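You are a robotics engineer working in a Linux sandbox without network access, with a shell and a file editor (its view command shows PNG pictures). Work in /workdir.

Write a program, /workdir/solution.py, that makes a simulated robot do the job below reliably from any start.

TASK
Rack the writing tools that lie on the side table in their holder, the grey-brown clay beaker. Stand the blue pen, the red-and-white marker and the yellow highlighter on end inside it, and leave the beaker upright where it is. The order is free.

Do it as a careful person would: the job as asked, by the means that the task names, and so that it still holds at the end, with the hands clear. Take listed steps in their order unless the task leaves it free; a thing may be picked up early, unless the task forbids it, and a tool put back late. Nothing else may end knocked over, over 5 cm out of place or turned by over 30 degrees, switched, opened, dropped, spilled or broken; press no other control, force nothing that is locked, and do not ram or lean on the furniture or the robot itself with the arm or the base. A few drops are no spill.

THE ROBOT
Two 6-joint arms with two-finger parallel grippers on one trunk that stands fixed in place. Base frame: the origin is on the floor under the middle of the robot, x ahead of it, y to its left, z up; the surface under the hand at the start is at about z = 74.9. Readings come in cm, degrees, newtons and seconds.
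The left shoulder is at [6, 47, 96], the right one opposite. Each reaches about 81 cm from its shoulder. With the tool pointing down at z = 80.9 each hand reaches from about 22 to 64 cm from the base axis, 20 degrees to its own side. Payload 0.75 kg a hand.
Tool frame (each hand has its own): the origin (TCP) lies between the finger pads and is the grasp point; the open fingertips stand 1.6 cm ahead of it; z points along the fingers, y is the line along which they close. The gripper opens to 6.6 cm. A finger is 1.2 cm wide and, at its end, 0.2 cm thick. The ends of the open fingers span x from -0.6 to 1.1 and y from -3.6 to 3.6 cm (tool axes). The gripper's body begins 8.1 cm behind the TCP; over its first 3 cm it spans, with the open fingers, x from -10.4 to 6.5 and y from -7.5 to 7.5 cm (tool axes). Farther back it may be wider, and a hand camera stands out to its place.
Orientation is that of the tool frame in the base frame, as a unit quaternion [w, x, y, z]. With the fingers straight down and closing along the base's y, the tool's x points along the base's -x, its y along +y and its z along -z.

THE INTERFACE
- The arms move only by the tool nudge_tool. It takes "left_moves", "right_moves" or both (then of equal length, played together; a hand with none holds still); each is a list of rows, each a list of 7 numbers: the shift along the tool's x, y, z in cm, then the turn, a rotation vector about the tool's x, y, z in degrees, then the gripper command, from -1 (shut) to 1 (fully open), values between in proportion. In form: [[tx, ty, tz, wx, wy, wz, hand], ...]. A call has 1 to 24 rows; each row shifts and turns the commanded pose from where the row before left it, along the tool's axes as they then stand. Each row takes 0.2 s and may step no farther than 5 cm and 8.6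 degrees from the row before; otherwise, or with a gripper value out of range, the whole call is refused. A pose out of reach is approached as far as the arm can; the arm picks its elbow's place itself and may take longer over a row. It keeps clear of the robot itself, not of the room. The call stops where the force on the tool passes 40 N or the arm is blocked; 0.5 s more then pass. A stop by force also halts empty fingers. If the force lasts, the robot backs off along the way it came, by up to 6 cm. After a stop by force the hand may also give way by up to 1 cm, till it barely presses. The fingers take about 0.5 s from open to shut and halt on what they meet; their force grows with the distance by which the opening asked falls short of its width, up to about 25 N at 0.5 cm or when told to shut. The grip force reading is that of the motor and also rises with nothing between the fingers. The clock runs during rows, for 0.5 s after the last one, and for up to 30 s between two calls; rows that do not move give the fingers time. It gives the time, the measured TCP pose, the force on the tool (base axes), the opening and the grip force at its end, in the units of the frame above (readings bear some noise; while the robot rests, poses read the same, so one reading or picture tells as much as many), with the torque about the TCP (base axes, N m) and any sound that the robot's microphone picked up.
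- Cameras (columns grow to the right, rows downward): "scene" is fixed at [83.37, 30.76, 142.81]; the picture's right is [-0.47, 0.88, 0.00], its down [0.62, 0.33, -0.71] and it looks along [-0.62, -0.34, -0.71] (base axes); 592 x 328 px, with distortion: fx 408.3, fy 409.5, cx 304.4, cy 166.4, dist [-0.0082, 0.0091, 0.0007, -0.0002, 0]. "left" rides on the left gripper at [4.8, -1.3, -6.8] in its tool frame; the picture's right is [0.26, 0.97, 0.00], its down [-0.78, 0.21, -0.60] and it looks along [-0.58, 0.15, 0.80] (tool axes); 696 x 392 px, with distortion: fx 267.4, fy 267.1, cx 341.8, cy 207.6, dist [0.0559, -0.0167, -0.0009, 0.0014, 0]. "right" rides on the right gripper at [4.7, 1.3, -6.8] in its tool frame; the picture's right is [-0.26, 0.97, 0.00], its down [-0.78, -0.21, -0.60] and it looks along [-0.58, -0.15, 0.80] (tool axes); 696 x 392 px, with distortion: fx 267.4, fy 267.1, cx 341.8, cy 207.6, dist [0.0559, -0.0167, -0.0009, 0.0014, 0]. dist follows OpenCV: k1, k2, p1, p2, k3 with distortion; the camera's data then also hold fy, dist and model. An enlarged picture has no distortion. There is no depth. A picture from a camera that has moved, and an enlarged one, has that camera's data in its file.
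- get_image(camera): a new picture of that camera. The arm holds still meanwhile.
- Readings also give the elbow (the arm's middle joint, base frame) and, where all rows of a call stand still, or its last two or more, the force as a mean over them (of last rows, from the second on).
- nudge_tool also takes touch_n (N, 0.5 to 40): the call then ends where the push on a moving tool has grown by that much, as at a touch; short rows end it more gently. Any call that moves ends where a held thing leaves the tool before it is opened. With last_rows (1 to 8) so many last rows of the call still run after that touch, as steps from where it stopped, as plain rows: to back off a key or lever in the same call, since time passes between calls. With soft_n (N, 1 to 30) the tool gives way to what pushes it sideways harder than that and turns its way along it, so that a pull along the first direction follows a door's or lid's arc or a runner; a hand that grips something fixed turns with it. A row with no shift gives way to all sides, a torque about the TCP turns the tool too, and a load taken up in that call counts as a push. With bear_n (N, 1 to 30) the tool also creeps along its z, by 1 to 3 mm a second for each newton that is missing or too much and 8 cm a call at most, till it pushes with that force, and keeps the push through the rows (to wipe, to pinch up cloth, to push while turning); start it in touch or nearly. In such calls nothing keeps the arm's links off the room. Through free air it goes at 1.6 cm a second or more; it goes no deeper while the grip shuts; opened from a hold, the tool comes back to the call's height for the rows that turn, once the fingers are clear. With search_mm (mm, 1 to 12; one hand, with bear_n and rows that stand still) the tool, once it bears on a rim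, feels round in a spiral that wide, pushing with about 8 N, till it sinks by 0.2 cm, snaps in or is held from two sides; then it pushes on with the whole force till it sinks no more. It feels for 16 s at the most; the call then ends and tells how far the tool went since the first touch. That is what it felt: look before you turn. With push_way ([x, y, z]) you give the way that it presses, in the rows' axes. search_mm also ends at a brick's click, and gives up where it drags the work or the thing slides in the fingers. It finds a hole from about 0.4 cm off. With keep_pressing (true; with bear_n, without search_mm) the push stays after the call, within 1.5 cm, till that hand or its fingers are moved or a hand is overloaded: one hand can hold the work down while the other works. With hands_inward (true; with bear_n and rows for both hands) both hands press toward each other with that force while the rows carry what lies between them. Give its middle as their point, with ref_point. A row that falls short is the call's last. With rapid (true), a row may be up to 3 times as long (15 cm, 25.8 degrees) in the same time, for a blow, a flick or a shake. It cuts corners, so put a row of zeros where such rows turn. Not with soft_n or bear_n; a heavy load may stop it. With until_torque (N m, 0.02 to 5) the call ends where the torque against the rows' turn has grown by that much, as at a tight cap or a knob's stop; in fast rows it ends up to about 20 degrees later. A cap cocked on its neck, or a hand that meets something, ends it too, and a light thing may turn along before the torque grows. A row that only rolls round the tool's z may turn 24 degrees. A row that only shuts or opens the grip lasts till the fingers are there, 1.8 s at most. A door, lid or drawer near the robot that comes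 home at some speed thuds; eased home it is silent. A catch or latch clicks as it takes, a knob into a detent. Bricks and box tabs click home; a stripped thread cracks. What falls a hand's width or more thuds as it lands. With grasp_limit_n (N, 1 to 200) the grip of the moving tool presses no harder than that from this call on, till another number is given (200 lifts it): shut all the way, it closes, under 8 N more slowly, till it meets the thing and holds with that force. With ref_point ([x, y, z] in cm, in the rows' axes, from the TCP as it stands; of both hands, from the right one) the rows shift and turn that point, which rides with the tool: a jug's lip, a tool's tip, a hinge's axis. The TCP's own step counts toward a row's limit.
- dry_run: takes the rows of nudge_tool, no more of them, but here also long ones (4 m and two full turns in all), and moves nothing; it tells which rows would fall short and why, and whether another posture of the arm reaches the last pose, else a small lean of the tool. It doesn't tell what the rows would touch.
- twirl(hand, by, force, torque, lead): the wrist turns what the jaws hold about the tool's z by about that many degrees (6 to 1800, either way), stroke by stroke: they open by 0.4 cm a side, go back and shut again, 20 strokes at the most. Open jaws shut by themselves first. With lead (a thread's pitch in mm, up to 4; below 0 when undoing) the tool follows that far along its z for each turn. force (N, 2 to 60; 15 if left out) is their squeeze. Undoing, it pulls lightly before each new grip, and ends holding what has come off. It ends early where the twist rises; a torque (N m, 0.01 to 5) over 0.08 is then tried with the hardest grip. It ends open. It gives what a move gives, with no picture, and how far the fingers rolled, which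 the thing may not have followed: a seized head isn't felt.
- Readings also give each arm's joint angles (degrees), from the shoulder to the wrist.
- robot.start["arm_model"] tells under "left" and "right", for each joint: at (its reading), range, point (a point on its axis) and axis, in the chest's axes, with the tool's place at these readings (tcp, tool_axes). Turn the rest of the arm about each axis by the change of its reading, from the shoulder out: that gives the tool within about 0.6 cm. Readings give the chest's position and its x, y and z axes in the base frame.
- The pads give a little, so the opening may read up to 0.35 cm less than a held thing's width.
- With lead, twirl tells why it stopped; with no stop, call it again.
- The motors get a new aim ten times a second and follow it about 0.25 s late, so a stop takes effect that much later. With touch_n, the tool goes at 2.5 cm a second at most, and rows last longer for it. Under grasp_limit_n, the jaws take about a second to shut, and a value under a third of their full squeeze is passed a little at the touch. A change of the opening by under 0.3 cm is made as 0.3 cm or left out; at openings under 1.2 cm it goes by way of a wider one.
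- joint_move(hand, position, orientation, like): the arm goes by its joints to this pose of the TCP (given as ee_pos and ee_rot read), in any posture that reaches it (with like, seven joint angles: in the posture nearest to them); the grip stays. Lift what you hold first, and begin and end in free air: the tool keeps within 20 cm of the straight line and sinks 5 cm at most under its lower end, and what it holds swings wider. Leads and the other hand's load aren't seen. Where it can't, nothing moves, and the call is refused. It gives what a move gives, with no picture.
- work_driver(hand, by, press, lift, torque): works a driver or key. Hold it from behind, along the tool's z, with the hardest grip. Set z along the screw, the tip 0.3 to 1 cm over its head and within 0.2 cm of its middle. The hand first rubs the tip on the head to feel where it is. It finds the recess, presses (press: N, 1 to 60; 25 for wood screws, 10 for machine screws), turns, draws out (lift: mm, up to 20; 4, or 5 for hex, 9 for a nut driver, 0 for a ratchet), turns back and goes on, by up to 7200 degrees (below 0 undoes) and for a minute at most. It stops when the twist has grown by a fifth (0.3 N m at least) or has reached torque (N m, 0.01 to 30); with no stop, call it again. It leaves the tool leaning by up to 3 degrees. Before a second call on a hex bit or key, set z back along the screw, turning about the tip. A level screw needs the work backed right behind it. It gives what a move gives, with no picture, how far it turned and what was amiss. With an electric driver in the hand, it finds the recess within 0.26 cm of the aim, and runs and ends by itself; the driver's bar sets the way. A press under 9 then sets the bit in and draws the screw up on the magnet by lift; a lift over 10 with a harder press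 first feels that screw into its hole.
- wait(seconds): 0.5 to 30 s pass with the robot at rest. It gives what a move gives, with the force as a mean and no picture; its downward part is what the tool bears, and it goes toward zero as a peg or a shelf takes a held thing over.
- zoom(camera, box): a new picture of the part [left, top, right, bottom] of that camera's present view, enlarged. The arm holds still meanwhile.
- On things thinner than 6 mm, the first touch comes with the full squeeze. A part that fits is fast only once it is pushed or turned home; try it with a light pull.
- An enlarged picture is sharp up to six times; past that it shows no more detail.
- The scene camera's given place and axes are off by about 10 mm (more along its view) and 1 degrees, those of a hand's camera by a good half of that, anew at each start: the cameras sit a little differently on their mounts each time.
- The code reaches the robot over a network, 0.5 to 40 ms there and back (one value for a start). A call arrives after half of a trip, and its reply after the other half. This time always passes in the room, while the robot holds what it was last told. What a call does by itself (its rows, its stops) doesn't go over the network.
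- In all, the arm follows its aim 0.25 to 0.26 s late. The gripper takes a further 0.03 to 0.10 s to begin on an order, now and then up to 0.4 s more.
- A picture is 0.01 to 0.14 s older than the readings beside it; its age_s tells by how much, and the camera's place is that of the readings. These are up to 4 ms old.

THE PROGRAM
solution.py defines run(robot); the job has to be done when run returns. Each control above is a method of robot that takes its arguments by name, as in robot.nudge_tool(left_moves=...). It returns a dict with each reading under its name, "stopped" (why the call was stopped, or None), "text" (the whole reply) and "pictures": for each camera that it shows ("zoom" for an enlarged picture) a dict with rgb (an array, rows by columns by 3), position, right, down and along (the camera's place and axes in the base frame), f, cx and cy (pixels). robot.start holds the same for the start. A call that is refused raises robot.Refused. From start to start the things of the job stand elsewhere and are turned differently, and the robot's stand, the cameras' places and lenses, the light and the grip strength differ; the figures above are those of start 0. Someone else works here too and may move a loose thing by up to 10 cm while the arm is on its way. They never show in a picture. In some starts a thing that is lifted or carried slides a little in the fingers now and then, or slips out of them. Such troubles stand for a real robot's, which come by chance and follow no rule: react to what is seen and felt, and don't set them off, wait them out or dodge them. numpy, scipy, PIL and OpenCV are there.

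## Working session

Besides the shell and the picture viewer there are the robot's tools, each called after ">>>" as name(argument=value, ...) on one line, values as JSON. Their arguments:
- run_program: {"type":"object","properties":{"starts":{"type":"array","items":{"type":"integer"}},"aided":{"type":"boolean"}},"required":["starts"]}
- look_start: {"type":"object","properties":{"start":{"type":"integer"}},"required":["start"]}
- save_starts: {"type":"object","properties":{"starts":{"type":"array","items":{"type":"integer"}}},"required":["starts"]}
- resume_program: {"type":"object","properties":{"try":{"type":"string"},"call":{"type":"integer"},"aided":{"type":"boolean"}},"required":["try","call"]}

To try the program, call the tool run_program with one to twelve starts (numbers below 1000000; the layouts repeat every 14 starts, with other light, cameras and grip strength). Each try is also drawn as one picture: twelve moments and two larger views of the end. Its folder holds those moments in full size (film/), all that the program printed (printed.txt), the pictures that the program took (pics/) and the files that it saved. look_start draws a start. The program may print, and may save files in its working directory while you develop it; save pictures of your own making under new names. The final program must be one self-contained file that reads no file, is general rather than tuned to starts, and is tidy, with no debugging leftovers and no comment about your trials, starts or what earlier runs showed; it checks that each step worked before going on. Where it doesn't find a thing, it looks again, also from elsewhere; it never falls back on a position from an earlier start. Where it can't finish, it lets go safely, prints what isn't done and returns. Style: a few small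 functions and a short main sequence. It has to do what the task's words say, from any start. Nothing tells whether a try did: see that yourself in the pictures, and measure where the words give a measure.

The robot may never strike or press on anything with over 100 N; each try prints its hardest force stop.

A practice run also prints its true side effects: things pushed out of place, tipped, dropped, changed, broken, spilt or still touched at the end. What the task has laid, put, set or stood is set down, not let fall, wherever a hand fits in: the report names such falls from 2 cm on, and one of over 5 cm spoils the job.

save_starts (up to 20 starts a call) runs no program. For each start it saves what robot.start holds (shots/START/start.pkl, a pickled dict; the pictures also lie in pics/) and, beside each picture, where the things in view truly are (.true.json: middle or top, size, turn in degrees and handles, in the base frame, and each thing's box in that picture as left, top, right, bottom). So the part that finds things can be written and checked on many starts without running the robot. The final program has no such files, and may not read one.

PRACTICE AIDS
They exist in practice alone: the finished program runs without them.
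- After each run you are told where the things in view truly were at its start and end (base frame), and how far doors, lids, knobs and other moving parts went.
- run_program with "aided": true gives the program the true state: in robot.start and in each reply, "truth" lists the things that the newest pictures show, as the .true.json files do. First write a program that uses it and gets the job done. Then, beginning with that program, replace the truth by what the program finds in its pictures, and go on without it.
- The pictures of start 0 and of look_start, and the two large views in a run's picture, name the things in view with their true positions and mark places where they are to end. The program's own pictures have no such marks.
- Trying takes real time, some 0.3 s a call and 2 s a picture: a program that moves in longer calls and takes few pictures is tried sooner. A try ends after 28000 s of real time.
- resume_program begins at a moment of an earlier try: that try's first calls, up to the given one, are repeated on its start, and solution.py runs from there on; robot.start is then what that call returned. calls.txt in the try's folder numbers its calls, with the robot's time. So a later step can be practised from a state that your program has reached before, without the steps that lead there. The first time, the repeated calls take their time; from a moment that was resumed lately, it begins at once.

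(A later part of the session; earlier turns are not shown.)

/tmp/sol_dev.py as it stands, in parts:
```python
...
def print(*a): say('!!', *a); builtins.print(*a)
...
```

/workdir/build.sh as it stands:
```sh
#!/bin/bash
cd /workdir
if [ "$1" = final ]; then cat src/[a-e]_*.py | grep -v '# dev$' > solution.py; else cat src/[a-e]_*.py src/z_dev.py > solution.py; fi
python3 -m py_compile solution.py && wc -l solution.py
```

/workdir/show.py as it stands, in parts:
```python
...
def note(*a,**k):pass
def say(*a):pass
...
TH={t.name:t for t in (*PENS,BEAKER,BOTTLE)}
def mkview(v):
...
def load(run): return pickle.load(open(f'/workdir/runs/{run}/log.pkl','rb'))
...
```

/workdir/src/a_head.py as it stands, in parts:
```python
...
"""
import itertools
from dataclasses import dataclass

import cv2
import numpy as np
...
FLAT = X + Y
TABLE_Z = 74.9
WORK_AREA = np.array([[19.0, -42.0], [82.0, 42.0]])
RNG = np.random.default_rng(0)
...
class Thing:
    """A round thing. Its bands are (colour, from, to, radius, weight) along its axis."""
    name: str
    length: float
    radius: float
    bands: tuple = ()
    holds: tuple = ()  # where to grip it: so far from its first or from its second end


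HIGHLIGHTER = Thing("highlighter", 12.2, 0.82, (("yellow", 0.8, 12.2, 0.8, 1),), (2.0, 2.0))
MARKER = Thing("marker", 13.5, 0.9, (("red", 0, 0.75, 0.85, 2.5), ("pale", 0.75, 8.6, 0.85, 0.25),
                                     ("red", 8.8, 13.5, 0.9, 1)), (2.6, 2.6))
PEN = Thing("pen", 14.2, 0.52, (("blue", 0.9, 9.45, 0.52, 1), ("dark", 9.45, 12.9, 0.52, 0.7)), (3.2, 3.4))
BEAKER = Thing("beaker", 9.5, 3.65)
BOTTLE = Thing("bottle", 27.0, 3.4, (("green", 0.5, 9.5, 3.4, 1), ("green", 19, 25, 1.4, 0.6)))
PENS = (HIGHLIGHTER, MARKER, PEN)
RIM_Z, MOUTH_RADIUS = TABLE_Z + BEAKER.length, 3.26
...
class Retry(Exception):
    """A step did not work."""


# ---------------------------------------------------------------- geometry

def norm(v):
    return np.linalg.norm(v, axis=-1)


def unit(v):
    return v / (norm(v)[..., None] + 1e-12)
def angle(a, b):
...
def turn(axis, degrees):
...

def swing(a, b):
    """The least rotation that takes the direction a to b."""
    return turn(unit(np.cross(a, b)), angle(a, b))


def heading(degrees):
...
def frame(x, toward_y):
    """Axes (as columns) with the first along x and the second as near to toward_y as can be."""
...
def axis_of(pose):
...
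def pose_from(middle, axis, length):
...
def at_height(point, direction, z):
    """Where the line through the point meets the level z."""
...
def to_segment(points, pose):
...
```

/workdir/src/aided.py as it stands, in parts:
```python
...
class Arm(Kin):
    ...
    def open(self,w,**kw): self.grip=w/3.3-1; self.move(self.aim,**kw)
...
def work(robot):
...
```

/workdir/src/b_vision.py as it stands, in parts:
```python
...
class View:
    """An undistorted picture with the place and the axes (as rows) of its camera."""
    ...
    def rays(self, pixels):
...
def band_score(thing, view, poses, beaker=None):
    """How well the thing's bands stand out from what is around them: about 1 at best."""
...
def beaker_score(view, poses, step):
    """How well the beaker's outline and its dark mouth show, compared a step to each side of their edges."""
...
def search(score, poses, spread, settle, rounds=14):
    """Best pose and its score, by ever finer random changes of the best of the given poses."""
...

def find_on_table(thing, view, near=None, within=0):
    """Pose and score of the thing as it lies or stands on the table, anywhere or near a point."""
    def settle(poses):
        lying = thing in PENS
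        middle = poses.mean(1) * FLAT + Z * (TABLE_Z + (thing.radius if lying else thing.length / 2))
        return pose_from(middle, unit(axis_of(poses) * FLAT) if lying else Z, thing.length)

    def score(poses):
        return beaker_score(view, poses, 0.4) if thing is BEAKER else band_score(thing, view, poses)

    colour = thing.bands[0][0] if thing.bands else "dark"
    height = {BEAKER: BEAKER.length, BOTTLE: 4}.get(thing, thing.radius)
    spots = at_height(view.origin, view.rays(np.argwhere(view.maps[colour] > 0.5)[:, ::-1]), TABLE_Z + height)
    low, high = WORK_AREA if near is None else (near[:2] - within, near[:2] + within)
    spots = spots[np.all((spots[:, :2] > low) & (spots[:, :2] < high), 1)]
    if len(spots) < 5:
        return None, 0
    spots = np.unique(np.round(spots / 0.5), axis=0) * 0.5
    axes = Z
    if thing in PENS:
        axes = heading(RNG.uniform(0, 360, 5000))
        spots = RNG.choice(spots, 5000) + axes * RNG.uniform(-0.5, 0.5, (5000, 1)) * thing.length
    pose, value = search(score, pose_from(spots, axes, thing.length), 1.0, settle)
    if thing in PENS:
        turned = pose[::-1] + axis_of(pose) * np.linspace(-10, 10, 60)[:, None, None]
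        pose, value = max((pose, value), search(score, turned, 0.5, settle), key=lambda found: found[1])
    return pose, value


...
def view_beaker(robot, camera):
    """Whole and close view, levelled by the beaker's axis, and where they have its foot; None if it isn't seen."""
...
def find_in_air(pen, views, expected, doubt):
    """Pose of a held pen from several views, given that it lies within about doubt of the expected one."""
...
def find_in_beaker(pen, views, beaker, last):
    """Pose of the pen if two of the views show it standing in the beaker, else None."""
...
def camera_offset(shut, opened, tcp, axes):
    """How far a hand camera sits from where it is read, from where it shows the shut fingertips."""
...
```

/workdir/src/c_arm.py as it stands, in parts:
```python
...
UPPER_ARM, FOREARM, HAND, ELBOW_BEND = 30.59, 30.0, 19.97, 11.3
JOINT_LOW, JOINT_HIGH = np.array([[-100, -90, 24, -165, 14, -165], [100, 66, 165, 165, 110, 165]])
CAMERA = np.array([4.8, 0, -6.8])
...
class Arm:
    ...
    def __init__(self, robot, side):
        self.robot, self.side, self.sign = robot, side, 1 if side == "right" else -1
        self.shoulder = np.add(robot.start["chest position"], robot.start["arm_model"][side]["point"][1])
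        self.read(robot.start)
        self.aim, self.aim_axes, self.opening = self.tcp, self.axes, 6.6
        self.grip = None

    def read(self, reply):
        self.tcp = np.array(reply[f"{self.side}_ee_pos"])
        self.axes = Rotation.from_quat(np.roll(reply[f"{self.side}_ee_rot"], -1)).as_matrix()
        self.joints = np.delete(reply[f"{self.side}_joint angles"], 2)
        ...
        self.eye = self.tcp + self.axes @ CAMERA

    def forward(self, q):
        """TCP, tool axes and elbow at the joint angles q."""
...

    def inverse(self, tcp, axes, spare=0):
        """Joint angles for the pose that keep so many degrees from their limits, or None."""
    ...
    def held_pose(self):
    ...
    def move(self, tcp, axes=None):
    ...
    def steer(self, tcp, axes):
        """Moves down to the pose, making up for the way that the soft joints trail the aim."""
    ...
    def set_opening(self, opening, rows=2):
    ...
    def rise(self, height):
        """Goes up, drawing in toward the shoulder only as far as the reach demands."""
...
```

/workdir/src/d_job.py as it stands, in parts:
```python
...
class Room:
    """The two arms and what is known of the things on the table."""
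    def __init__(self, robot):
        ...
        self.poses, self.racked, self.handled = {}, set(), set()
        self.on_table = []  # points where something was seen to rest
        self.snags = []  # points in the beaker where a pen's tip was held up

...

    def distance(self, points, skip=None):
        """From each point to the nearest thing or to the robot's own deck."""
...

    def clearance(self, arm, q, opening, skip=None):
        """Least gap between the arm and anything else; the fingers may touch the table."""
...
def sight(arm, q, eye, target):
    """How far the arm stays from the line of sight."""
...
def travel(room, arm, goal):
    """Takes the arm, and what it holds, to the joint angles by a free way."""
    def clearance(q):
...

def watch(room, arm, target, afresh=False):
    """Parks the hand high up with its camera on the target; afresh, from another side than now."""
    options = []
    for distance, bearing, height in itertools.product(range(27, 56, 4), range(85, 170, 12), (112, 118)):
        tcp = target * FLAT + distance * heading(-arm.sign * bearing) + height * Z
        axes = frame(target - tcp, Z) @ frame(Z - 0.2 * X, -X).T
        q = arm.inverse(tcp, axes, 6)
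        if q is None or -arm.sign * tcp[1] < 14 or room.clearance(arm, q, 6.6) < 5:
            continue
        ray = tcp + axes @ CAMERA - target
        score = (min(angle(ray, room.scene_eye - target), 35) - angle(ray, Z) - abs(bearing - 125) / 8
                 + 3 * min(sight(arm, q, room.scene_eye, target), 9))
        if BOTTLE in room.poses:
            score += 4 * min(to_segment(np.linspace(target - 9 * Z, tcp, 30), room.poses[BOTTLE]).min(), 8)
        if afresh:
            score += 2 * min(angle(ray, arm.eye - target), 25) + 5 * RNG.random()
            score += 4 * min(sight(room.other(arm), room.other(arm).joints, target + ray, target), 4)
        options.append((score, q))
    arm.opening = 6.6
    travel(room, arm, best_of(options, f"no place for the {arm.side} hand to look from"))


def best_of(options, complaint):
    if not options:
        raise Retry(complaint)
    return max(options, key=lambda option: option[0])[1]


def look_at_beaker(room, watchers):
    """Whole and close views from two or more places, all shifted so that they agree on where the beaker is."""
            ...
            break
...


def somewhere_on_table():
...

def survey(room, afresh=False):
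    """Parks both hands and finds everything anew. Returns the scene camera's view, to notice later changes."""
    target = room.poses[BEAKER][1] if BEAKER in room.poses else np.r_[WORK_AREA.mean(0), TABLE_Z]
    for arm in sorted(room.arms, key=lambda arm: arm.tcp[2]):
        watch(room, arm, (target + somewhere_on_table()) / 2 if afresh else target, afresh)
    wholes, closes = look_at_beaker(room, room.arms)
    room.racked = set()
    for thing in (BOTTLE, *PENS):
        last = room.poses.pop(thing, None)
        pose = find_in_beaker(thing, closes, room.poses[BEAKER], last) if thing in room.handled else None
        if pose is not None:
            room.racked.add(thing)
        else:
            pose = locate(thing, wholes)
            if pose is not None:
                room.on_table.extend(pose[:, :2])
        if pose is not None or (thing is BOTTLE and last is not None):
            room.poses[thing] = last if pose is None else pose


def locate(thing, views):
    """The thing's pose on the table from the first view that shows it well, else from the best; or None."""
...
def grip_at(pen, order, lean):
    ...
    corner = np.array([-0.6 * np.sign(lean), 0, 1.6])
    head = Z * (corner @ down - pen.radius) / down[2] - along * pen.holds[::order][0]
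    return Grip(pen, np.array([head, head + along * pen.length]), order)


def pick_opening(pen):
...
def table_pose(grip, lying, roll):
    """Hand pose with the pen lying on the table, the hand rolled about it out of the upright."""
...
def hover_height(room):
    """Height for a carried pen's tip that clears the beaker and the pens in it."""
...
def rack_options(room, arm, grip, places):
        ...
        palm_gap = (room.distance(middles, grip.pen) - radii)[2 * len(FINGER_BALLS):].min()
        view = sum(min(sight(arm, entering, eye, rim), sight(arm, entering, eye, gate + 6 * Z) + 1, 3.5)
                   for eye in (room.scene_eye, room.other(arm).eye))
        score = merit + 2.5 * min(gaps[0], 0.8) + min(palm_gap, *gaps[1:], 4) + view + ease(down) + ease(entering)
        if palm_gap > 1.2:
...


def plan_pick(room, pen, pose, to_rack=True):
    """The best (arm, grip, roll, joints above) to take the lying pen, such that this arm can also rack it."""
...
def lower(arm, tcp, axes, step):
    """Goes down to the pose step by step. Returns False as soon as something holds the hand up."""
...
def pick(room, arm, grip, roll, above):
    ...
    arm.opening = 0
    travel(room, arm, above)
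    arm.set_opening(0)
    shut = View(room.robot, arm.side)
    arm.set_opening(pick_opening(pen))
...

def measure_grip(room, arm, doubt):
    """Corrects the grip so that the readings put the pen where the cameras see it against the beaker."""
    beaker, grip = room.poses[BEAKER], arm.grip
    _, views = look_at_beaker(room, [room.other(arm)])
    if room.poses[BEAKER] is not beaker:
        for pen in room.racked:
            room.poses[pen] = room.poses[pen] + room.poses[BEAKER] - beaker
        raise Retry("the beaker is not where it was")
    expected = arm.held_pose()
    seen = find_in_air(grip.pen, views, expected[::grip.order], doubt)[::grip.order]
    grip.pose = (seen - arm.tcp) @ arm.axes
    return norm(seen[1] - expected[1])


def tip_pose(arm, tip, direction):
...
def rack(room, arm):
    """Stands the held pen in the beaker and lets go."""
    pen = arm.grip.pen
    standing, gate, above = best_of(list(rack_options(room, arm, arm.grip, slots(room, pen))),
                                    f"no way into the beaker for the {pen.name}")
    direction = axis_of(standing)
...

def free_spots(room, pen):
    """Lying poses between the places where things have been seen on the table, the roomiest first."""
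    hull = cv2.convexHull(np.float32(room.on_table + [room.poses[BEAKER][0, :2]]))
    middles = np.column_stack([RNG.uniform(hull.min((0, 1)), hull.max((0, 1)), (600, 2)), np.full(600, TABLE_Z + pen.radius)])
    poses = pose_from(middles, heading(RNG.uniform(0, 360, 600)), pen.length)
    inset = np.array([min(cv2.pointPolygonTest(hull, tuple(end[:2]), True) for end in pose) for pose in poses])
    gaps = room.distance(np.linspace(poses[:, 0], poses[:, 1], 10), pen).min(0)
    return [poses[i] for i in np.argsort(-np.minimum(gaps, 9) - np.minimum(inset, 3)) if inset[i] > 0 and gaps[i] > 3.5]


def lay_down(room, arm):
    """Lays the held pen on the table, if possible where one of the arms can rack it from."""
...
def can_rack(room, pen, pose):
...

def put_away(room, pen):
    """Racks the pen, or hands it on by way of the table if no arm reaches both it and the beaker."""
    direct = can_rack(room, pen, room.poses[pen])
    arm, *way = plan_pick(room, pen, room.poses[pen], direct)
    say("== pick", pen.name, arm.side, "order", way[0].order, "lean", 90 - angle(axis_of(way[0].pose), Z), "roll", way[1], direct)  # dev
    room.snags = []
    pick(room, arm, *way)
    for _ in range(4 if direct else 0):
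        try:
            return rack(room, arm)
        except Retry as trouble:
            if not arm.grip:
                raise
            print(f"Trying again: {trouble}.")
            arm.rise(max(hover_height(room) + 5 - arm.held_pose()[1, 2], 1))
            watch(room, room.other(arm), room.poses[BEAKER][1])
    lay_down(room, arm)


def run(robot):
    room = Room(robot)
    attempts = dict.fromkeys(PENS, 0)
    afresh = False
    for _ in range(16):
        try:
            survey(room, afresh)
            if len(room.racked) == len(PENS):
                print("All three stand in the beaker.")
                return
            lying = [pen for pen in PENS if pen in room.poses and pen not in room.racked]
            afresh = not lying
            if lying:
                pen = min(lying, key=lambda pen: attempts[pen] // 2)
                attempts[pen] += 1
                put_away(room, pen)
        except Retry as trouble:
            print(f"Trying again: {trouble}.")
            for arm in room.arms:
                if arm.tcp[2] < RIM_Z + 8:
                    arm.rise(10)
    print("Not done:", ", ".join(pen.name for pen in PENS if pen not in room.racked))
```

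```bash
cd /workdir && python3 - <<'EOF'
import re
def sub(path, old, new):
    s=open(path).read()
    assert s.count(old)==1,(path,old[:60],s.count(old))
    open(path,'w').write(s.replace(old,new))
def func(path,name,new,indent=''):
    s=open(path).read()
    m=re.search(rf'^{indent}def {name}\(.*?(?=^\n*(?:{indent}def |{indent}class |# ---|@data|\S)|\Z)',s,re.S|re.M)
    a=s.index(f'{indent}def {name}(')
    rest=s[a:].split('\n')
    n=1
    while n<len(rest) and (rest[n]=='' or rest[n].startswith(indent+' ')): n+=1
    while rest[n-1]=='' : n-=1
    old='\n'.join(rest[:n])
    open(path,'w').write(s.replace(old,new.strip('\n')))
open('ed.py','w').write('''import re
def sub(path, old, new):
    path='/workdir/src/'+path
    s=open(path).read()
    assert s.count(old)==1,(path,old[:60],s.count(old))
    open(path,'w').write(s.replace(old,new))
def func(path,name,new,indent=''):
    path='/workdir/src/'+path
    s=open(path).read()
    a=s.index(f'\\n{indent}def {name}(')+1
    rest=s[a:].split('\\n')
    n=1
    while n<len(rest) and (rest[n]=='' or rest[n].startswith(indent+' ')): n+=1
    while rest[n-1]=='' : n-=1
    old='\\n'.join(rest[:n])
    if not new: old=('\\n\\n' if indent else '\\n\\n\\n')+old
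    assert s.count(old)==1
    open(path,'w').write(s.replace(old,new.strip('\\n')))
A,B,C,D='a_head.py','b_vision.py','c_arm.py','d_job.py'
''')
EOF
python3 - <<'EOF'
from ed import *
sub(A,'''    holds: tuple = ()  # where to grip it: so far from its first or from its second end
''','''    hold: float = 0  # how far from an end it is gripped
''')
sub(A,'''(("yellow", 0.8, 12.2, 0.8, 1),), (2.0, 2.0))''','''(("yellow", 0.8, 7.7, 0.8, 1), ("yellow", 8.05, 12.2, 0.8, 1)), 2.0)''')
sub(A,'''0.9, 1)), (2.6, 2.6))''','''0.9, 1)), 2.6)''')
sub(A,'''0.7)), (3.2, 3.4))''','''0.7)), 3.3)''')

func(B,'find_on_table','''
def resting(thing, poses):
    """The nearest poses in which the thing lies or stands on the table."""
    lying = thing in PENS
    middle = poses.mean(1) * FLAT + Z * (TABLE_Z + (thing.radius if lying else thing.length / 2))
    return pose_from(middle, unit(axis_of(poses) * FLAT) if lying else Z, thing.length)


def find_on_table(thing, view, near=None, within=0):
    """Pose and score of the thing as it lies or stands on the table, anywhere or near a point."""
    def score(poses):
        return beaker_score(view, poses, 0.4) if thing is BEAKER else band_score(thing, view, poses)

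    colour = thing.bands[0][0] if thing.bands else "dark"
    height = {BEAKER: BEAKER.length, BOTTLE: 4}.get(thing, thing.radius)
    spots = at_height(view.origin, view.rays(np.argwhere(view.maps[colour] > 0.5)[:, ::-1]), TABLE_Z + height)
    low, high = WORK_AREA if near is None else (near[:2] - within, near[:2] + within)
    spots = spots[np.all((spots[:, :2] > low) & (spots[:, :2] < high), 1)]
    if len(spots) < 5:
        return None, 0
    spots, axes, settle = np.unique(np.round(spots / 0.5), axis=0) * 0.5, Z, partial(resting, thing)
    if thing in PENS:
        axes = heading(RNG.uniform(0, 360, 5000))
        spots = RNG.choice(spots, 5000) + axes * RNG.uniform(-0.5, 0.5, (5000, 1)) * thing.length
    pose, value = search(score, pose_from(spots, axes, thing.length), 1.0, settle)
    if thing in PENS:
        turned = pose[::-1] + axis_of(pose) * np.linspace(-10, 10, 60)[:, None, None]
        pose, value = max((pose, value), search(score, turned, 0.5, settle), key=lambda found: found[1])
    return pose, value


def track_on_table(pen, view, last):
    """Pose and score of a lying pen near its last pose, from a view that may show only one end."""
    def score(poses):
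        strain = (norm(poses.mean(1) - last.mean(0)) / 3) ** 2 + (angle(axis_of(poses), axis_of(last)) / 6) ** 2
        return band_score(pen, view, poses) - 0.03 * strain

    return search(score, last + RNG.uniform(-3, 3, (3000, 1, 3)), 0.8, partial(resting, pen))
''')
sub(A,'''from dataclasses import dataclass
''','''from dataclasses import dataclass
from functools import partial
''')

sub(C,'[[-100, -90, 24, -165','[[-100, -90, 40, -165')
sub(C,'''        self.shoulder = np.add(robot.start["chest position"], robot.start["arm_model"][side]["point"][1])
        self.read(robot.start)''','''        self.shoulder = np.add(robot.start["chest position"], robot.start["arm_model"][side]["point"][1])
        self.offset = np.zeros(3)
        self.read(robot.start)''')
sub(C,'''np.array(reply[f"{self.side}_ee_pos"])''','''reply[f"{self.side}_ee_pos"] + self.offset''')
sub(C,'''    def forward(self, q):''','''    def correct(self, shift):
        """Takes the whole arm to stand so far from where it was thought to."""
        self.offset, self.shoulder, self.tcp, self.aim = np.add([self.offset, self.shoulder, self.tcp, self.aim], shift)

    def forward(self, q):''')
func(C,'follow','''
    def play(self, steps):
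        """Moves the aim by up to 24 short steps; raises Retry if the arm is stopped or loses what it holds."""
        rows = []
        for tcp, axes in steps:
            rows.append([*((tcp - self.aim) @ self.aim_axes), *twist(self.aim_axes, axes), self.opening / 3.3 - 1])
            self.aim, self.aim_axes = tcp, axes
        reply = self.robot.nudge_tool(**{f"{self.side}_moves": np.array(rows).tolist()})
        self.read(reply)
        trouble = reply["stopped"] or ("now the measured" in reply["text"] and "the arm fell short")
        if trouble:
            self.aim, self.aim_axes = self.tcp, self.axes
        if self.grip and self.width < 0.8 * self.grip.pen.radius:
            trouble, self.grip = f"the {self.grip.pen.name} slipped out", None
        if trouble:
            raise Retry(trouble)

    def follow(self, poses):
        """Moves the aim through the poses."""
        steps = []
        for (start, start_axes), (tcp, axes) in zip([(self.aim, self.aim_axes), *poses], poses):
            rotation = twist(start_axes, axes)
            shares = np.linspace(0, 1, int(max(norm(tcp - start) / 3, norm(rotation) / 8)) + 2)[1:]
            steps += [(start + share * (tcp - start), start_axes @ turn(rotation, share)) for share in shares]
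        for first in range(0, len(steps), 24):
            self.play(steps[first:first + 24])
        say("   move", self.side, self.tcp, "err", self.tcp - self.aim, "F", self.push, "w", self.width, "q", self.joints.round().astype(int).tolist())  # dev
''','    ')
sub(A,'''def swing(a, b):''','''def twist(start, end):
    """The rotation vector, in the axes start, that turns them into the axes end."""
    return Rotation.from_matrix(start.T @ end).as_rotvec(degrees=True)


def swing(a, b):''')

sub(D,'''        self.on_table = []  # points where something was seen to rest
''','''        self.scene_spots = {}  # where the scene camera last had the beaker and the bottle
        self.resting_places = []  # poses in which a pen was seen on the table
''')
func(D,'watch','''
def watch(room, arm, target, afresh=False):
    """Parks the hand high up with its camera on the target; afresh, at another place than now.

    It keeps to its own side, unless the other hand holds a pen that it has to see across the scene camera's view.
    """
    other, options = room.other(arm), []
    for distance, bearing, height in itertools.product(range(27, 56, 4), range(65, 200, 10), (112, 118)):
        tcp = target * FLAT + distance * heading(-arm.sign * bearing) + height * Z
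        axes = frame(target - tcp, Z) @ frame(Z - 0.2 * X, -X).T
        q = arm.inverse(tcp, axes, 6)
        if q is None or (-arm.sign * tcp[1] < 14 and not other.grip) or room.clearance(arm, q, 6.6) < 7:
            continue
        ray = tcp + axes @ CAMERA - target
        score = 3 * min(sight(arm, q, room.scene_eye, target), 9) - angle(ray, Z) - abs(bearing - 125) / 8
        if other.grip:
            score += 0.7 * min(90 - abs(angle(ray * FLAT, (room.scene_eye - target) * FLAT) - 90), 50)
            score += sum(3 * min(sight(other, other.joints, target + ray, target + up * Z), 5) for up in (0, 7))
        if BOTTLE in room.poses:
            score += 4 * min(to_segment(np.linspace(target - 9 * Z, tcp, 30), room.poses[BOTTLE]).min(), 8)
        if afresh:
            score += 2 * min(angle(ray, arm.eye - target), 25) + 5 * RNG.random()
        options.append((score, q))
    arm.opening = 6.6
    travel(room, arm, best_of(options, f"no place for the {arm.side} hand to look from"))
''')
func(D,'look_at_beaker','''
def look_at_beaker(room, watchers, leeway):
    """Whole and close views from two or more places, all shifted so that they agree on where the beaker is."""
    seen = [view_beaker(room.robot, camera) for camera in ["scene"] + [arm.side for arm in watchers]]
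    for attempt in range(4):
        seen = [one for one in seen if one]
        agreed = max(([b for b in seen if norm(a[2] - b[2]) < 8] for a in seen), key=len, default=[])
        if len(agreed) >= 2:
            break
        if attempt == 3:
            raise Retry("the beaker is not seen standing on the table")
        arm = watchers[attempt % len(watchers)]
        watch(room, arm, seen[0][2] + 9 * Z if seen else somewhere_on_table(), afresh=True)
        seen.append(view_beaker(room.robot, arm.side))
    wholes, closes, feet = zip(*agreed)
    foot = np.mean(feet, 0) * FLAT + TABLE_Z * Z
    if BEAKER not in room.poses or norm(foot - room.poses[BEAKER][0]) > leeway:
        room.place(BEAKER, foot)
    for whole, close, foot in agreed:
        whole.origin = close.origin = close.origin + room.poses[BEAKER][0] - foot
    say("  beaker", room.poses[BEAKER][0], [v.camera for v in wholes], np.array(feet) - room.poses[BEAKER][0])  # dev
    return wholes, closes


def notice_moves(room):
    """Follows the beaker and the bottle if the scene camera shows that someone has moved them."""
    view, moved = View(room.robot, "scene"), False
    for thing in (BEAKER, BOTTLE):
        pose, score = find_on_table(thing, view)
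        note("notice", [view], thing, pose, score=score)  # dev
        if score > 0.6 and thing in room.poses:
            shift = pose[0] - room.scene_spots.setdefault(thing, pose[0])
            if norm(shift) > 2:
                room.place(thing, room.poses[thing][0] + shift)
                room.scene_spots[thing], moved = pose[0], True
    return moved
''')
sub(D,'''    def distance(self, points, skip=None):''','''    def place(self, thing, foot):
        """Notes where the beaker, with the pens in it, or the bottle stands."""
        for pen in self.racked if thing is BEAKER else ():
            self.poses[pen] = self.poses[pen] + foot - self.poses[BEAKER][0]
        self.poses[thing] = np.array([foot, foot + thing.length * Z])
        self.scene_spots.pop(thing, None)

    def distance(self, points, skip=None):''')
func(D,'survey','''
def survey(room, afresh=False):
    """Parks both hands and finds everything anew."""
    target = room.poses[BEAKER][1] if BEAKER in room.poses else np.r_[WORK_AREA.mean(0), TABLE_Z]
    for arm in sorted(room.arms, key=lambda arm: arm.tcp[2]):
        watch(room, arm, (target + somewhere_on_table()) / 2 if afresh else target, afresh)
        arm.correct(-arm.offset)
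    wholes, closes = look_at_beaker(room, room.arms, 0)
    room.racked, room.scene_spots = set(), {}
    for pen in PENS:
        last = room.poses.pop(pen, None)
        if pen in room.handled and (pose := find_in_beaker(pen, closes, room.poses[BEAKER], last)) is not None:
            room.racked.add(pen)
            room.poses[pen] = pose
        elif (pose := locate(pen, wholes)) is not None:
            room.resting_places.append(pose)
            room.poses[pen] = pose
    if (pose := locate(BOTTLE, wholes)) is not None:
        room.poses[BOTTLE] = pose
    notice_moves(room)
''')
sub(D,'pen.holds[::order][0]','pen.hold')
func(D,'pick','''
def aim_at_pen(room, arm, grip, roll):
    """Brings the open fingers down over the pen, guided by the hand's own camera. Returns the pose to grip in."""
    pen = grip.pen
    shut = View(room.robot, arm.side)
    arm.set_opening(pick_opening(pen))
    view = View(room.robot, arm.side)
    offset = camera_offset(shut, view, arm.tcp, arm.axes)
    view.origin += offset
    seen, score = find_on_table(pen, view, room.poses[pen].mean(0), 12)
    note("hover", [view], pen, seen, score=score, shift=None if seen is None else seen - room.poses[pen])  # dev
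    if score < 0.3 or notice_moves(room):
        raise Retry(f"things have changed around the {pen.name}")
    same = 1 if angle(axis_of(seen), axis_of(room.poses[pen])) < 90 else -1
    if norm(seen[::same] - room.poses[pen]).max() > 5 or angle(axis_of(seen[::same]), axis_of(room.poses[pen])) > 20:
        raise Retry(f"the {pen.name} is not where it was")
    grip.order *= same
    for height in (4.5, 2.3, 2.3, 2.3):
        tcp, axes = table_pose(grip, seen[::grip.order], roll)
        arm.steer(tcp + (height + 1) * Z, axes)
        arm.steer(tcp + height * Z, axes)
        view = View(room.robot, arm.side)
        view.origin += offset
        seen, score = track_on_table(pen, view, seen)
        tcp, axes = table_pose(grip, seen[::grip.order], roll)
        note("hover", [view], pen, seen, score=score, off=tcp - arm.tcp)  # dev
        if score < 0.05:
            break
        if height < 3 and norm((tcp - arm.tcp) * FLAT) < 1:
            return tcp, axes
    raise Retry(f"the {pen.name} is not under the fingers")


def pick(room, arm, grip, roll, above):
    """Takes the pen off the table."""
    pen = grip.pen
    arm.set_opening(0)
    travel(room, arm, above)
    arm.set_opening(0)
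    tcp, axes = aim_at_pen(room, arm, grip, roll)
    lower(arm, tcp - 2.5 * Z, axes, 0.6)
    sink = abs(axes[2, 1]) * (pick_opening(pen) / 2 - pen.radius)
    say("  touch", arm.tcp - tcp, "sink", sink)  # dev
    arm.move(arm.aim * FLAT + (arm.tcp[2] - 0.3) * Z)
    arm.opening = 2 * pen.radius + 0.4
    arm.move(arm.aim - 1.5 * sink * Z)
    arm.set_opening(0)
    if not 1.2 * pen.radius < arm.width < 2.6 * pen.radius:
        arm.set_opening(pick_opening(pen))
        raise Retry(f"the fingers missed the {pen.name}")
    arm.grip = grip
    room.handled.add(pen)
    del room.poses[pen]
    arm.rise(8)
''')
func(D,'measure_grip','''
def measure_grip(room, arm, doubt):
    """Corrects arm and grip so that the pen is read where it is seen against the beaker. Returns the tip's shift."""
    beaker, grip, expected = room.poses[BEAKER], arm.grip, arm.held_pose()
    moved = notice_moves(room)
    _, views = look_at_beaker(room, [room.other(arm)], 5)
    if moved or room.poses[BEAKER] is not beaker:
        raise Retry("the beaker or the bottle is not where it was")
    seen = find_in_air(grip.pen, views, expected[::grip.order], doubt)[::grip.order]
    at_head, at_tip = seen - expected
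    arm.correct((at_head + (at_tip - at_head) * grip.pen.hold / grip.pen.length) * FLAT)
    grip.pose = (seen - arm.tcp) @ arm.axes
    return norm(at_tip)
''')
sub(D,'''        view = sum(min(sight(arm, entering, eye, rim), sight(arm, entering, eye, gate + 6 * Z) + 1, 3.5)
                   for eye in (room.scene_eye, room.other(arm).eye))
''','''        view = min(sight(arm, entering, room.scene_eye, rim), sight(arm, entering, room.scene_eye, gate + 6 * Z) + 1, 3.5)
''')
sub(D,'''    pen = arm.grip.pen
    standing, gate, above''','''    pen = arm.grip.pen
    notice_moves(room)
    standing, gate, above''')
sub(D,'''    travel(room, arm, above)
    measure_grip(room, arm, 2.0)''','''    travel(room, arm, above)
    watch(room, room.other(arm), room.poses[BEAKER][1])
    measure_grip(room, arm, 2.0)''')
func(D,'free_spots','''
def free_spots(room, pen):
    """Lying poses at or between the places where things have been seen on the table, the roomiest first."""
    hull = cv2.convexHull(np.float32(np.vstack([*room.resting_places, room.poses[BEAKER]])[:, :2]))
    middles = np.column_stack([RNG.uniform(hull.min((0, 1)), hull.max((0, 1)), (600, 2)), np.zeros(600)])
    poses = pose_from(middles, heading(RNG.uniform(0, 360, 600)), pen.length)
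    poses = resting(pen, np.vstack([poses, room.resting_places, np.flip(room.resting_places, 1)]))
    inset = np.array([min(cv2.pointPolygonTest(hull, tuple(end[:2]), True) for end in pose) for pose in poses])
    gaps = room.distance(np.linspace(poses[:, 0], poses[:, 1], 10), pen).min(0)
    return [poses[i] for i in np.argsort(-np.minimum(gaps, 9) - np.minimum(inset, 3)) if inset[i] > -1 and gaps[i] > 2]
''')
func(D,'put_away','''
def put_away(room, pen):
    """Picks the pen up and racks it, unless it has to be handed to the other arm by way of the table."""
    direct = can_rack(room, pen, room.poses[pen])
    arm, *way = plan_pick(room, pen, room.poses[pen], direct)
    say("== pick", pen.name, arm.side, "order", way[0].order, "lean", 90 - angle(axis_of(way[0].pose), Z), "roll", way[1], direct)  # dev
    room.snags = []
    pick(room, arm, *way)
    for _ in range(4 if direct else 0):
        with carrying_on():
            rack(room, arm)
        if not arm.grip:
            return
        arm.rise(max(hover_height(room) + 5 - arm.held_pose()[1, 2], 1))
        watch(room, room.other(arm), room.poses[BEAKER][1], aside=True)


def free_hands(room):
    """Lifts the hands from among the things and lays down what they still hold."""
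    for arm in room.arms:
        if arm.tcp[2] < RIM_Z + 8:
            with carrying_on():
                arm.rise(10)
        if arm.grip:
            lay_down(room, arm)
''')
func(D,'run','''
def run(robot):
    room, attempts, afresh = Room(robot), dict.fromkeys(PENS, 0), False
    for _ in range(20):
        with carrying_on():
            free_hands(room)
            survey(room, afresh)
            if len(room.racked) == len(PENS):
                print("The pen, the marker and the highlighter stand in the beaker.")
                return
            lying = [pen for pen in PENS if pen in room.poses and pen not in room.racked]
            afresh = not lying
            if lying:
                pen = min(lying, key=lambda pen: attempts[pen] // 3)
                attempts[pen] += 1
                put_away(room, pen)
    with carrying_on():
        free_hands(room)
        survey(room)
    print("Not seen standing in the beaker:", ", ".join(pen.name for pen in PENS if pen not in room.racked) or "none")
''')
sub(A,'''    """A step did not work."""
''','''    """A step did not work."""


@contextmanager
def carrying_on():
    try:
        yield
    except Retry as trouble:
        print(f"Setback: {trouble}.")
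''')
sub(A,'''import itertools
''','''import itertools
from contextlib import contextmanager
''')
sub(D,'''def watch(room, arm, target, afresh=False):''','''def watch(room, arm, target, afresh=False, aside=False):''')
sub(D,'''    other, options = room.other(arm), []
''','''    other, options = room.other(arm), []
    aside = aside or not other.grip
''')
sub(D,'''< 14 and not other.grip)''','''< 14 and aside)''')
sub(D,'''        if other.grip:
''','''        if not aside:
''')
EOF
./build.sh
cat > t9.py <<'EOF'
import sys
sys.argv=['x']
exec(open('show.py').read().split("if __name__")[0])
for run in ('005_start0','005_start5'):
    L=load(run);last=None
    for i,e in enumerate(L):
        if e['tag']=='hover':
            v=mkview(e['views'][0]);th=TH[e['thing']]
            if L[i-1]['tag']=='fingers':
                p,s=find_on_table(th,v,e['pose'].mean(0),12);k='first'
            else: p,s=track_on_table(th,v,last);k='  track'
            a=axis_of(p);t=e['truth'][{'marker':'marker pen'}.get(th.name,th.name)]
            print(run,i,k,th.name,round(s,2),np.round(p.mean(0)-t['centre'],1),round(np.degrees(np.arctan2(a[1],a[0]))),t.get('yaw',t.get('turn_deg')))
            last=p
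EOF
python3 t9.py
```

```text
1050 solution.py
005_start0 11 first highlighter 0.98 [-0.4  0.5  0. ] 14 11.0
005_start0 12   track highlighter 0.71 [-0.1  0.8  0. ] 15 11.0
005_start0 13   track highlighter 0.66 [0. 1. 0.] 14 11.0
005_start0 25 first highlighter 0.98 [-0.6  0.7  0. ] 14 11.0
005_start0 37 first marker 0.78 [0.6 0.4 0. ] -65 -66.0
005_start0 38   track marker 0.6 [0.3 0.3 0. ] -65 -66.0
005_start0 39   track marker 0.57 [0.2 0.2 0. ] -64 -66.0
005_start0 52 first marker 0.79 [0.7 0.3 0. ] -64 -64.0
005_start0 53   track marker 0.6 [0.4 0.3 0. ] -63 -64.0
005_start0 54   track marker 0.58 [0.3 0.2 0. ] -63 -64.0
005_start0 67 first pen 0.83 [0.4 0.4 0. ] -172 -173.0
005_start0 68   track pen 0.78 [0.  0.3 0. ] -171 -173.0
005_start0 69   track pen 0.65 [-0.4  0.3  0. ] -171 -173.0
005_start0 98 first highlighter 0.99 [-0.5  0.5  0. ] 14 11.0
005_start0 99   track highlighter 0.67 [-0.1  0.8  0. ] 14 11.0
005_start0 100   track highlighter 0.62 [-0.2  0.8  0. ] 15 11.0
005_start0 113 first highlighter 0.99 [-0.3  0.5  0. ] 14 11.0
005_start0 114   track highlighter 0.67 [0.1 0.8 0. ] 15 11.0
005_start0 127 first marker 0.78 [0.7 0.3 0. ] -63 -63.0
005_start0 128   track marker 0.6 [0.3 0.3 0. ] -63 -63.0
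005_start0 129   track marker 0.56 [0.3 0.2 0. ] -63 -63.0
005_start0 157 first highlighter 0.99 [-0.4  0.5  0. ] 14 11.0
005_start0 169 first highlighter 0.99 [-0.5  0.5  0. ] 15 11.0
005_start0 181 first highlighter 0.99 [-0.3  0.4  0. ] 14 11.0
005_start0 193 first highlighter 0.98 [-0.4  0.5  0. ] 14 11.0
005_start0 194   track highlighter 0.7 [-0.1  0.7  0. ] 14 11.0
005_start0 206 first highlighter 0.99 [-0.4  0.4  0. ] 14 11.0
005_start0 207   track highlighter 0.67 [0.  0.7 0. ] 15 11.0
005_start0 219 first highlighter 0.99 [-0.4  0.5  0. ] 14 11.0
005_start0 231 first highlighter 0.99 [-0.4  0.3  0. ] 14 11.0
005_start0 243 first highlighter 0.98 [-0.3  0.4  0. ] 14 11.0
005_start5 11 first highlighter 0.88 [-0.9  2.4  0. ] -3 -15.0
005_start5 23 first highlighter 0.89 [-1.1  2.3  0. ] -3 -15.0
005_start5 24   track highlighter 0.6 [0.2 3.8 0. ] -1 -15.0
005_start5 36 first marker 0.69 [-0.5  2.   0. ] -84 -92.0
005_start5 37   track marker 0.27 [1.3 2.  0. ] -83 -92.0
005_start5 49 first marker 0.7 [-0.5  2.   0. ] -84 -92.0
005_start5 50   track marker 0.21 [1.5 2.1 0. ] -83 -92.0
005_start5 51   track marker 0.24 [1.9 1.7 0. ] -83 -92.0
005_start5 64 first pen 0.93 [0.4 0.7 0. ] -180 180.0
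005_start5 65   track pen 0.71 [-0.1  0.5  0. ] 179 180.0
005_start5 66   track pen 0.54 [-0.5  0.5  0. ] -179 180.0
005_start5 95 first highlighter 0.88 [-1.   2.3  0. ] -3 -15.0
005_start5 96   track highlighter 0.6 [0.2 3.7 0. ] -2 -15.0
005_start5 97   track highlighter 0.61 [0.8 3.6 0. ] -1 -15.0
```

>>> run_program(starts=[0,5,1,2,3,4], aided=true)

```text
start 0: the program ran to its end; ended at 405 s after 405 calls; force stops 0; side effects: highlighter on the floor; picture: runs/008_start0/film.png
truly, at the start (base frame, cm): pen middle [40.5, -8.5, 75.4], turned -173.0 degrees; clay beaker middle [54.2, 8.2, 79.6], turned 111.0 degrees; marker pen middle [36.6, 3.2, 75.8], turned -66.0 degrees; highlighter middle [40.4, 16.3, 75.7], turned 11.0 degrees; lid middle [60.9, -13.2, 101.2], turned -20.0 degrees; glass water bottle middle [60.9, -13.2, 88.3], turned -20.0 degrees
truly, at the end (base frame, cm): pen middle [55.9, 7.2, 82.2], turned 2.0 degrees; clay beaker middle [54.1, 8.0, 79.6], turned 112.0 degrees; marker pen middle [55.1, 8.4, 81.9], turned 10.0 degrees; highlighter middle [103.1, 7.3, 0.8], turned -99.0 degrees; lid middle [60.9, -13.2, 101.2], turned -20.0 degrees; glass water bottle middle [60.9, -13.2, 88.3], turned -20.0 degrees
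Setback: the highlighter slipped out.
Setback: the highlighter slipped out.
Setback: the pen cannot be reached.
Setback: the pen cannot be reached.
Setback: the pen cannot be reached.
Not seen standing in the beaker: highlighter, pen

start 5: the program ran to its end; ended at 253 s after 260 calls; force stops 0; side effects: none; picture: runs/008_start5/film.png
truly, at the start (base frame, cm): pen middle [50.2, -14.1, 75.4], turned 180.0 degrees; clay beaker middle [57.7, -5.5, 79.6], turned 147.0 degrees; marker pen middle [31.2, -11.9, 75.8], turned -92.0 degrees; highlighter middle [52.1, 10.8, 75.7], turned -15.0 degrees; lid middle [65.2, -22.2, 101.2], turned -20.0 degrees; glass water bottle middle [65.2, -22.2, 88.3], turned -20.0 degrees
truly, at the end (base frame, cm): pen middle [58.1, -5.6, 82.2], turned 27.0 degrees; clay beaker middle [58.0, -6.0, 79.6], turned 148.0 degrees; marker pen middle [59.2, -4.1, 82.3], turned -65.0 degrees; highlighter middle [58.8, -7.0, 81.5], turned 126.0 degrees; lid middle [65.2, -22.2, 101.2], turned -20.0 degrees; glass water bottle middle [65.2, -22.2, 88.3], turned -20.0 degrees
Setback: the highlighter slipped out.
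Setback: stopped in row 1 (left hand): the held thing left the tool; the commanded pose is now the measured one.
The pen, the marker and the highlighter stand in the beaker.

start 1: the program ran to its end; ended at 212 s after 242 calls; force stops 0; side effects: none; picture: runs/008_start1/film.png
truly, at the start (base frame, cm): pen middle [50.1, -12.8, 75.4], turned 18.0 degrees; clay beaker middle [54.9, 6.0, 79.6], turned 99.0 degrees; marker pen middle [33.6, -13.5, 75.8], turned -15.0 degrees; highlighter middle [42.3, 12.3, 75.7], turned 44.0 degrees; lid middle [56.1, -22.2, 101.2], turned -20.0 degrees; glass water bottle middle [56.1, -22.2, 88.3], turned -20.0 degrees
truly, at the end (base frame, cm): pen middle [53.9, 3.9, 82.5], turned 117.0 degrees; clay beaker middle [54.9, 6.0, 79.6], turned 99.0 degrees; marker pen middle [53.8, 6.4, 82.0], turned -172.0 degrees; highlighter middle [55.0, 4.3, 81.6], turned 113.0 degrees; lid middle [56.1, -22.2, 101.2], turned -20.0 degrees; glass water bottle middle [56.1, -22.2, 88.3], turned -20.0 degrees
The pen, the marker and the highlighter stand in the beaker.

start 2: the program ran to its end; ended at 520 s after 546 calls; force stops 0; side effects: none; picture: runs/008_start2/film.png
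truly, at the start (base frame, cm): pen middle [48.5, -18.4, 75.4], turned -74.0 degrees; clay beaker middle [49.6, 4.5, 79.6], turned 125.0 degrees; marker pen middle [40.0, -2.5, 75.8], turned -98.0 degrees; highlighter middle [62.4, 13.9, 75.7], turned -5.0 degrees; lid middle [69.5, -12.2, 101.2], turned -20.0 degrees
truly, at the end (base frame, cm): pen middle [49.2, 2.0, 82.6], turned -97.0 degrees; clay beaker middle [49.6, 4.5, 79.6], turned 125.0 degrees; marker pen middle [56.8, -1.9, 75.8], turned -136.0 degrees; highlighter middle [50.2, 6.2, 81.7], turned -106.0 degrees; lid middle [69.5, -12.2, 101.2], turned -20.0 degrees
Setback: the marker is not seen in the hand.
Setback: the marker is not seen in the hand.
Setback: the marker is not seen in the hand.
Setback: the marker is not seen in the hand.
Setback: things have changed around the marker.
Setback: things have changed around the marker.
Setback: things have changed around the pen.
Setback: things have changed around the pen.
Setback: the marker cannot be reached.
Setback: the marker cannot be reached.
Setback: the marker cannot be reached.
Setback: things have changed around the pen.
Setback: the pen cannot be reached.
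Setback: things have changed around the pen.
Setback: the marker cannot be reached.
Setback: the marker cannot be reached.
Setback: the marker cannot be reached.
Setback: things have changed around the pen.
Setback: things have changed around the pen.
Setback: things have changed around the pen.
Setback: the marker cannot be reached.
Not seen standing in the beaker: marker, pen

start 3: the program ran to its end; ended at 333 s after 324 calls; force stops 0; side effects: none; picture: runs/008_start3/film.png
truly, at the start (base frame, cm): pen middle [45.5, -11.0, 75.4], turned 53.0 degrees; clay beaker middle [49.6, 18.5, 79.6], turned -64.0 degrees; marker pen middle [43.4, 4.4, 75.8], turned -47.0 degrees; highlighter middle [35.7, 17.2, 75.7], turned -35.0 degrees; lid middle [65.9, -8.5, 101.2], turned -20.0 degrees; glass water bottle middle [65.9, -8.5, 88.3], turned -20.0 degrees
truly, at the end (base frame, cm): pen middle [50.8, 19.0, 81.8], turned -109.0 degrees; clay beaker middle [49.7, 18.4, 79.6], turned -62.0 degrees; marker pen middle [48.0, 18.0, 82.3], turned 56.0 degrees; highlighter middle [49.7, 20.1, 81.6], turned 105.0 degrees; lid middle [65.9, -8.5, 101.2], turned -20.0 degrees; glass water bottle middle [65.9, -8.5, 88.3], turned -20.0 degrees
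Setback: a pose is out of reach.
Setback: a pose is out of reach.
Setback: a pose is out of reach.
Setback: a pose is out of reach.
The pen, the marker and the highlighter stand in the beaker.

start 4: the program ran to its end; ended at 316 s after 353 calls; force stops 0; side effects: none; picture: runs/008_start4/film.png
truly, at the start (base frame, cm): pen middle [44.4, -28.3, 75.4], turned 63.0 degrees; clay beaker middle [62.7, -1.5, 79.6], turned 69.0 degrees; marker pen middle [35.6, 1.8, 75.8], turned -16.0 degrees; highlighter middle [33.1, 12.1, 75.7], turned -152.0 degrees; lid middle [65.2, -22.2, 101.2], turned -20.0 degrees; glass water bottle middle [65.2, -22.2, 88.3], turned -20.0 degrees
truly, at the end (base frame, cm): pen middle [62.1, -0.1, 81.9], turned 63.0 degrees; clay beaker middle [62.6, -1.6, 79.6], turned 67.0 degrees; marker pen middle [63.5, -2.1, 81.9], turned -47.0 degrees; highlighter middle [62.1, -3.2, 81.6], turned 38.0 degrees; lid middle [65.2, -22.2, 101.2], turned -20.0 degrees; glass water bottle middle [65.2, -22.2, 88.3], turned -20.0 degrees
Setback: things have changed around the marker.
Setback: the pen is not seen in the hand.
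Setback: the pen is not seen in the hand.
Setback: the pen is not seen in the hand.
Setback: the pen is not seen in the hand.
The pen, the marker and the highlighter stand in the beaker.
```

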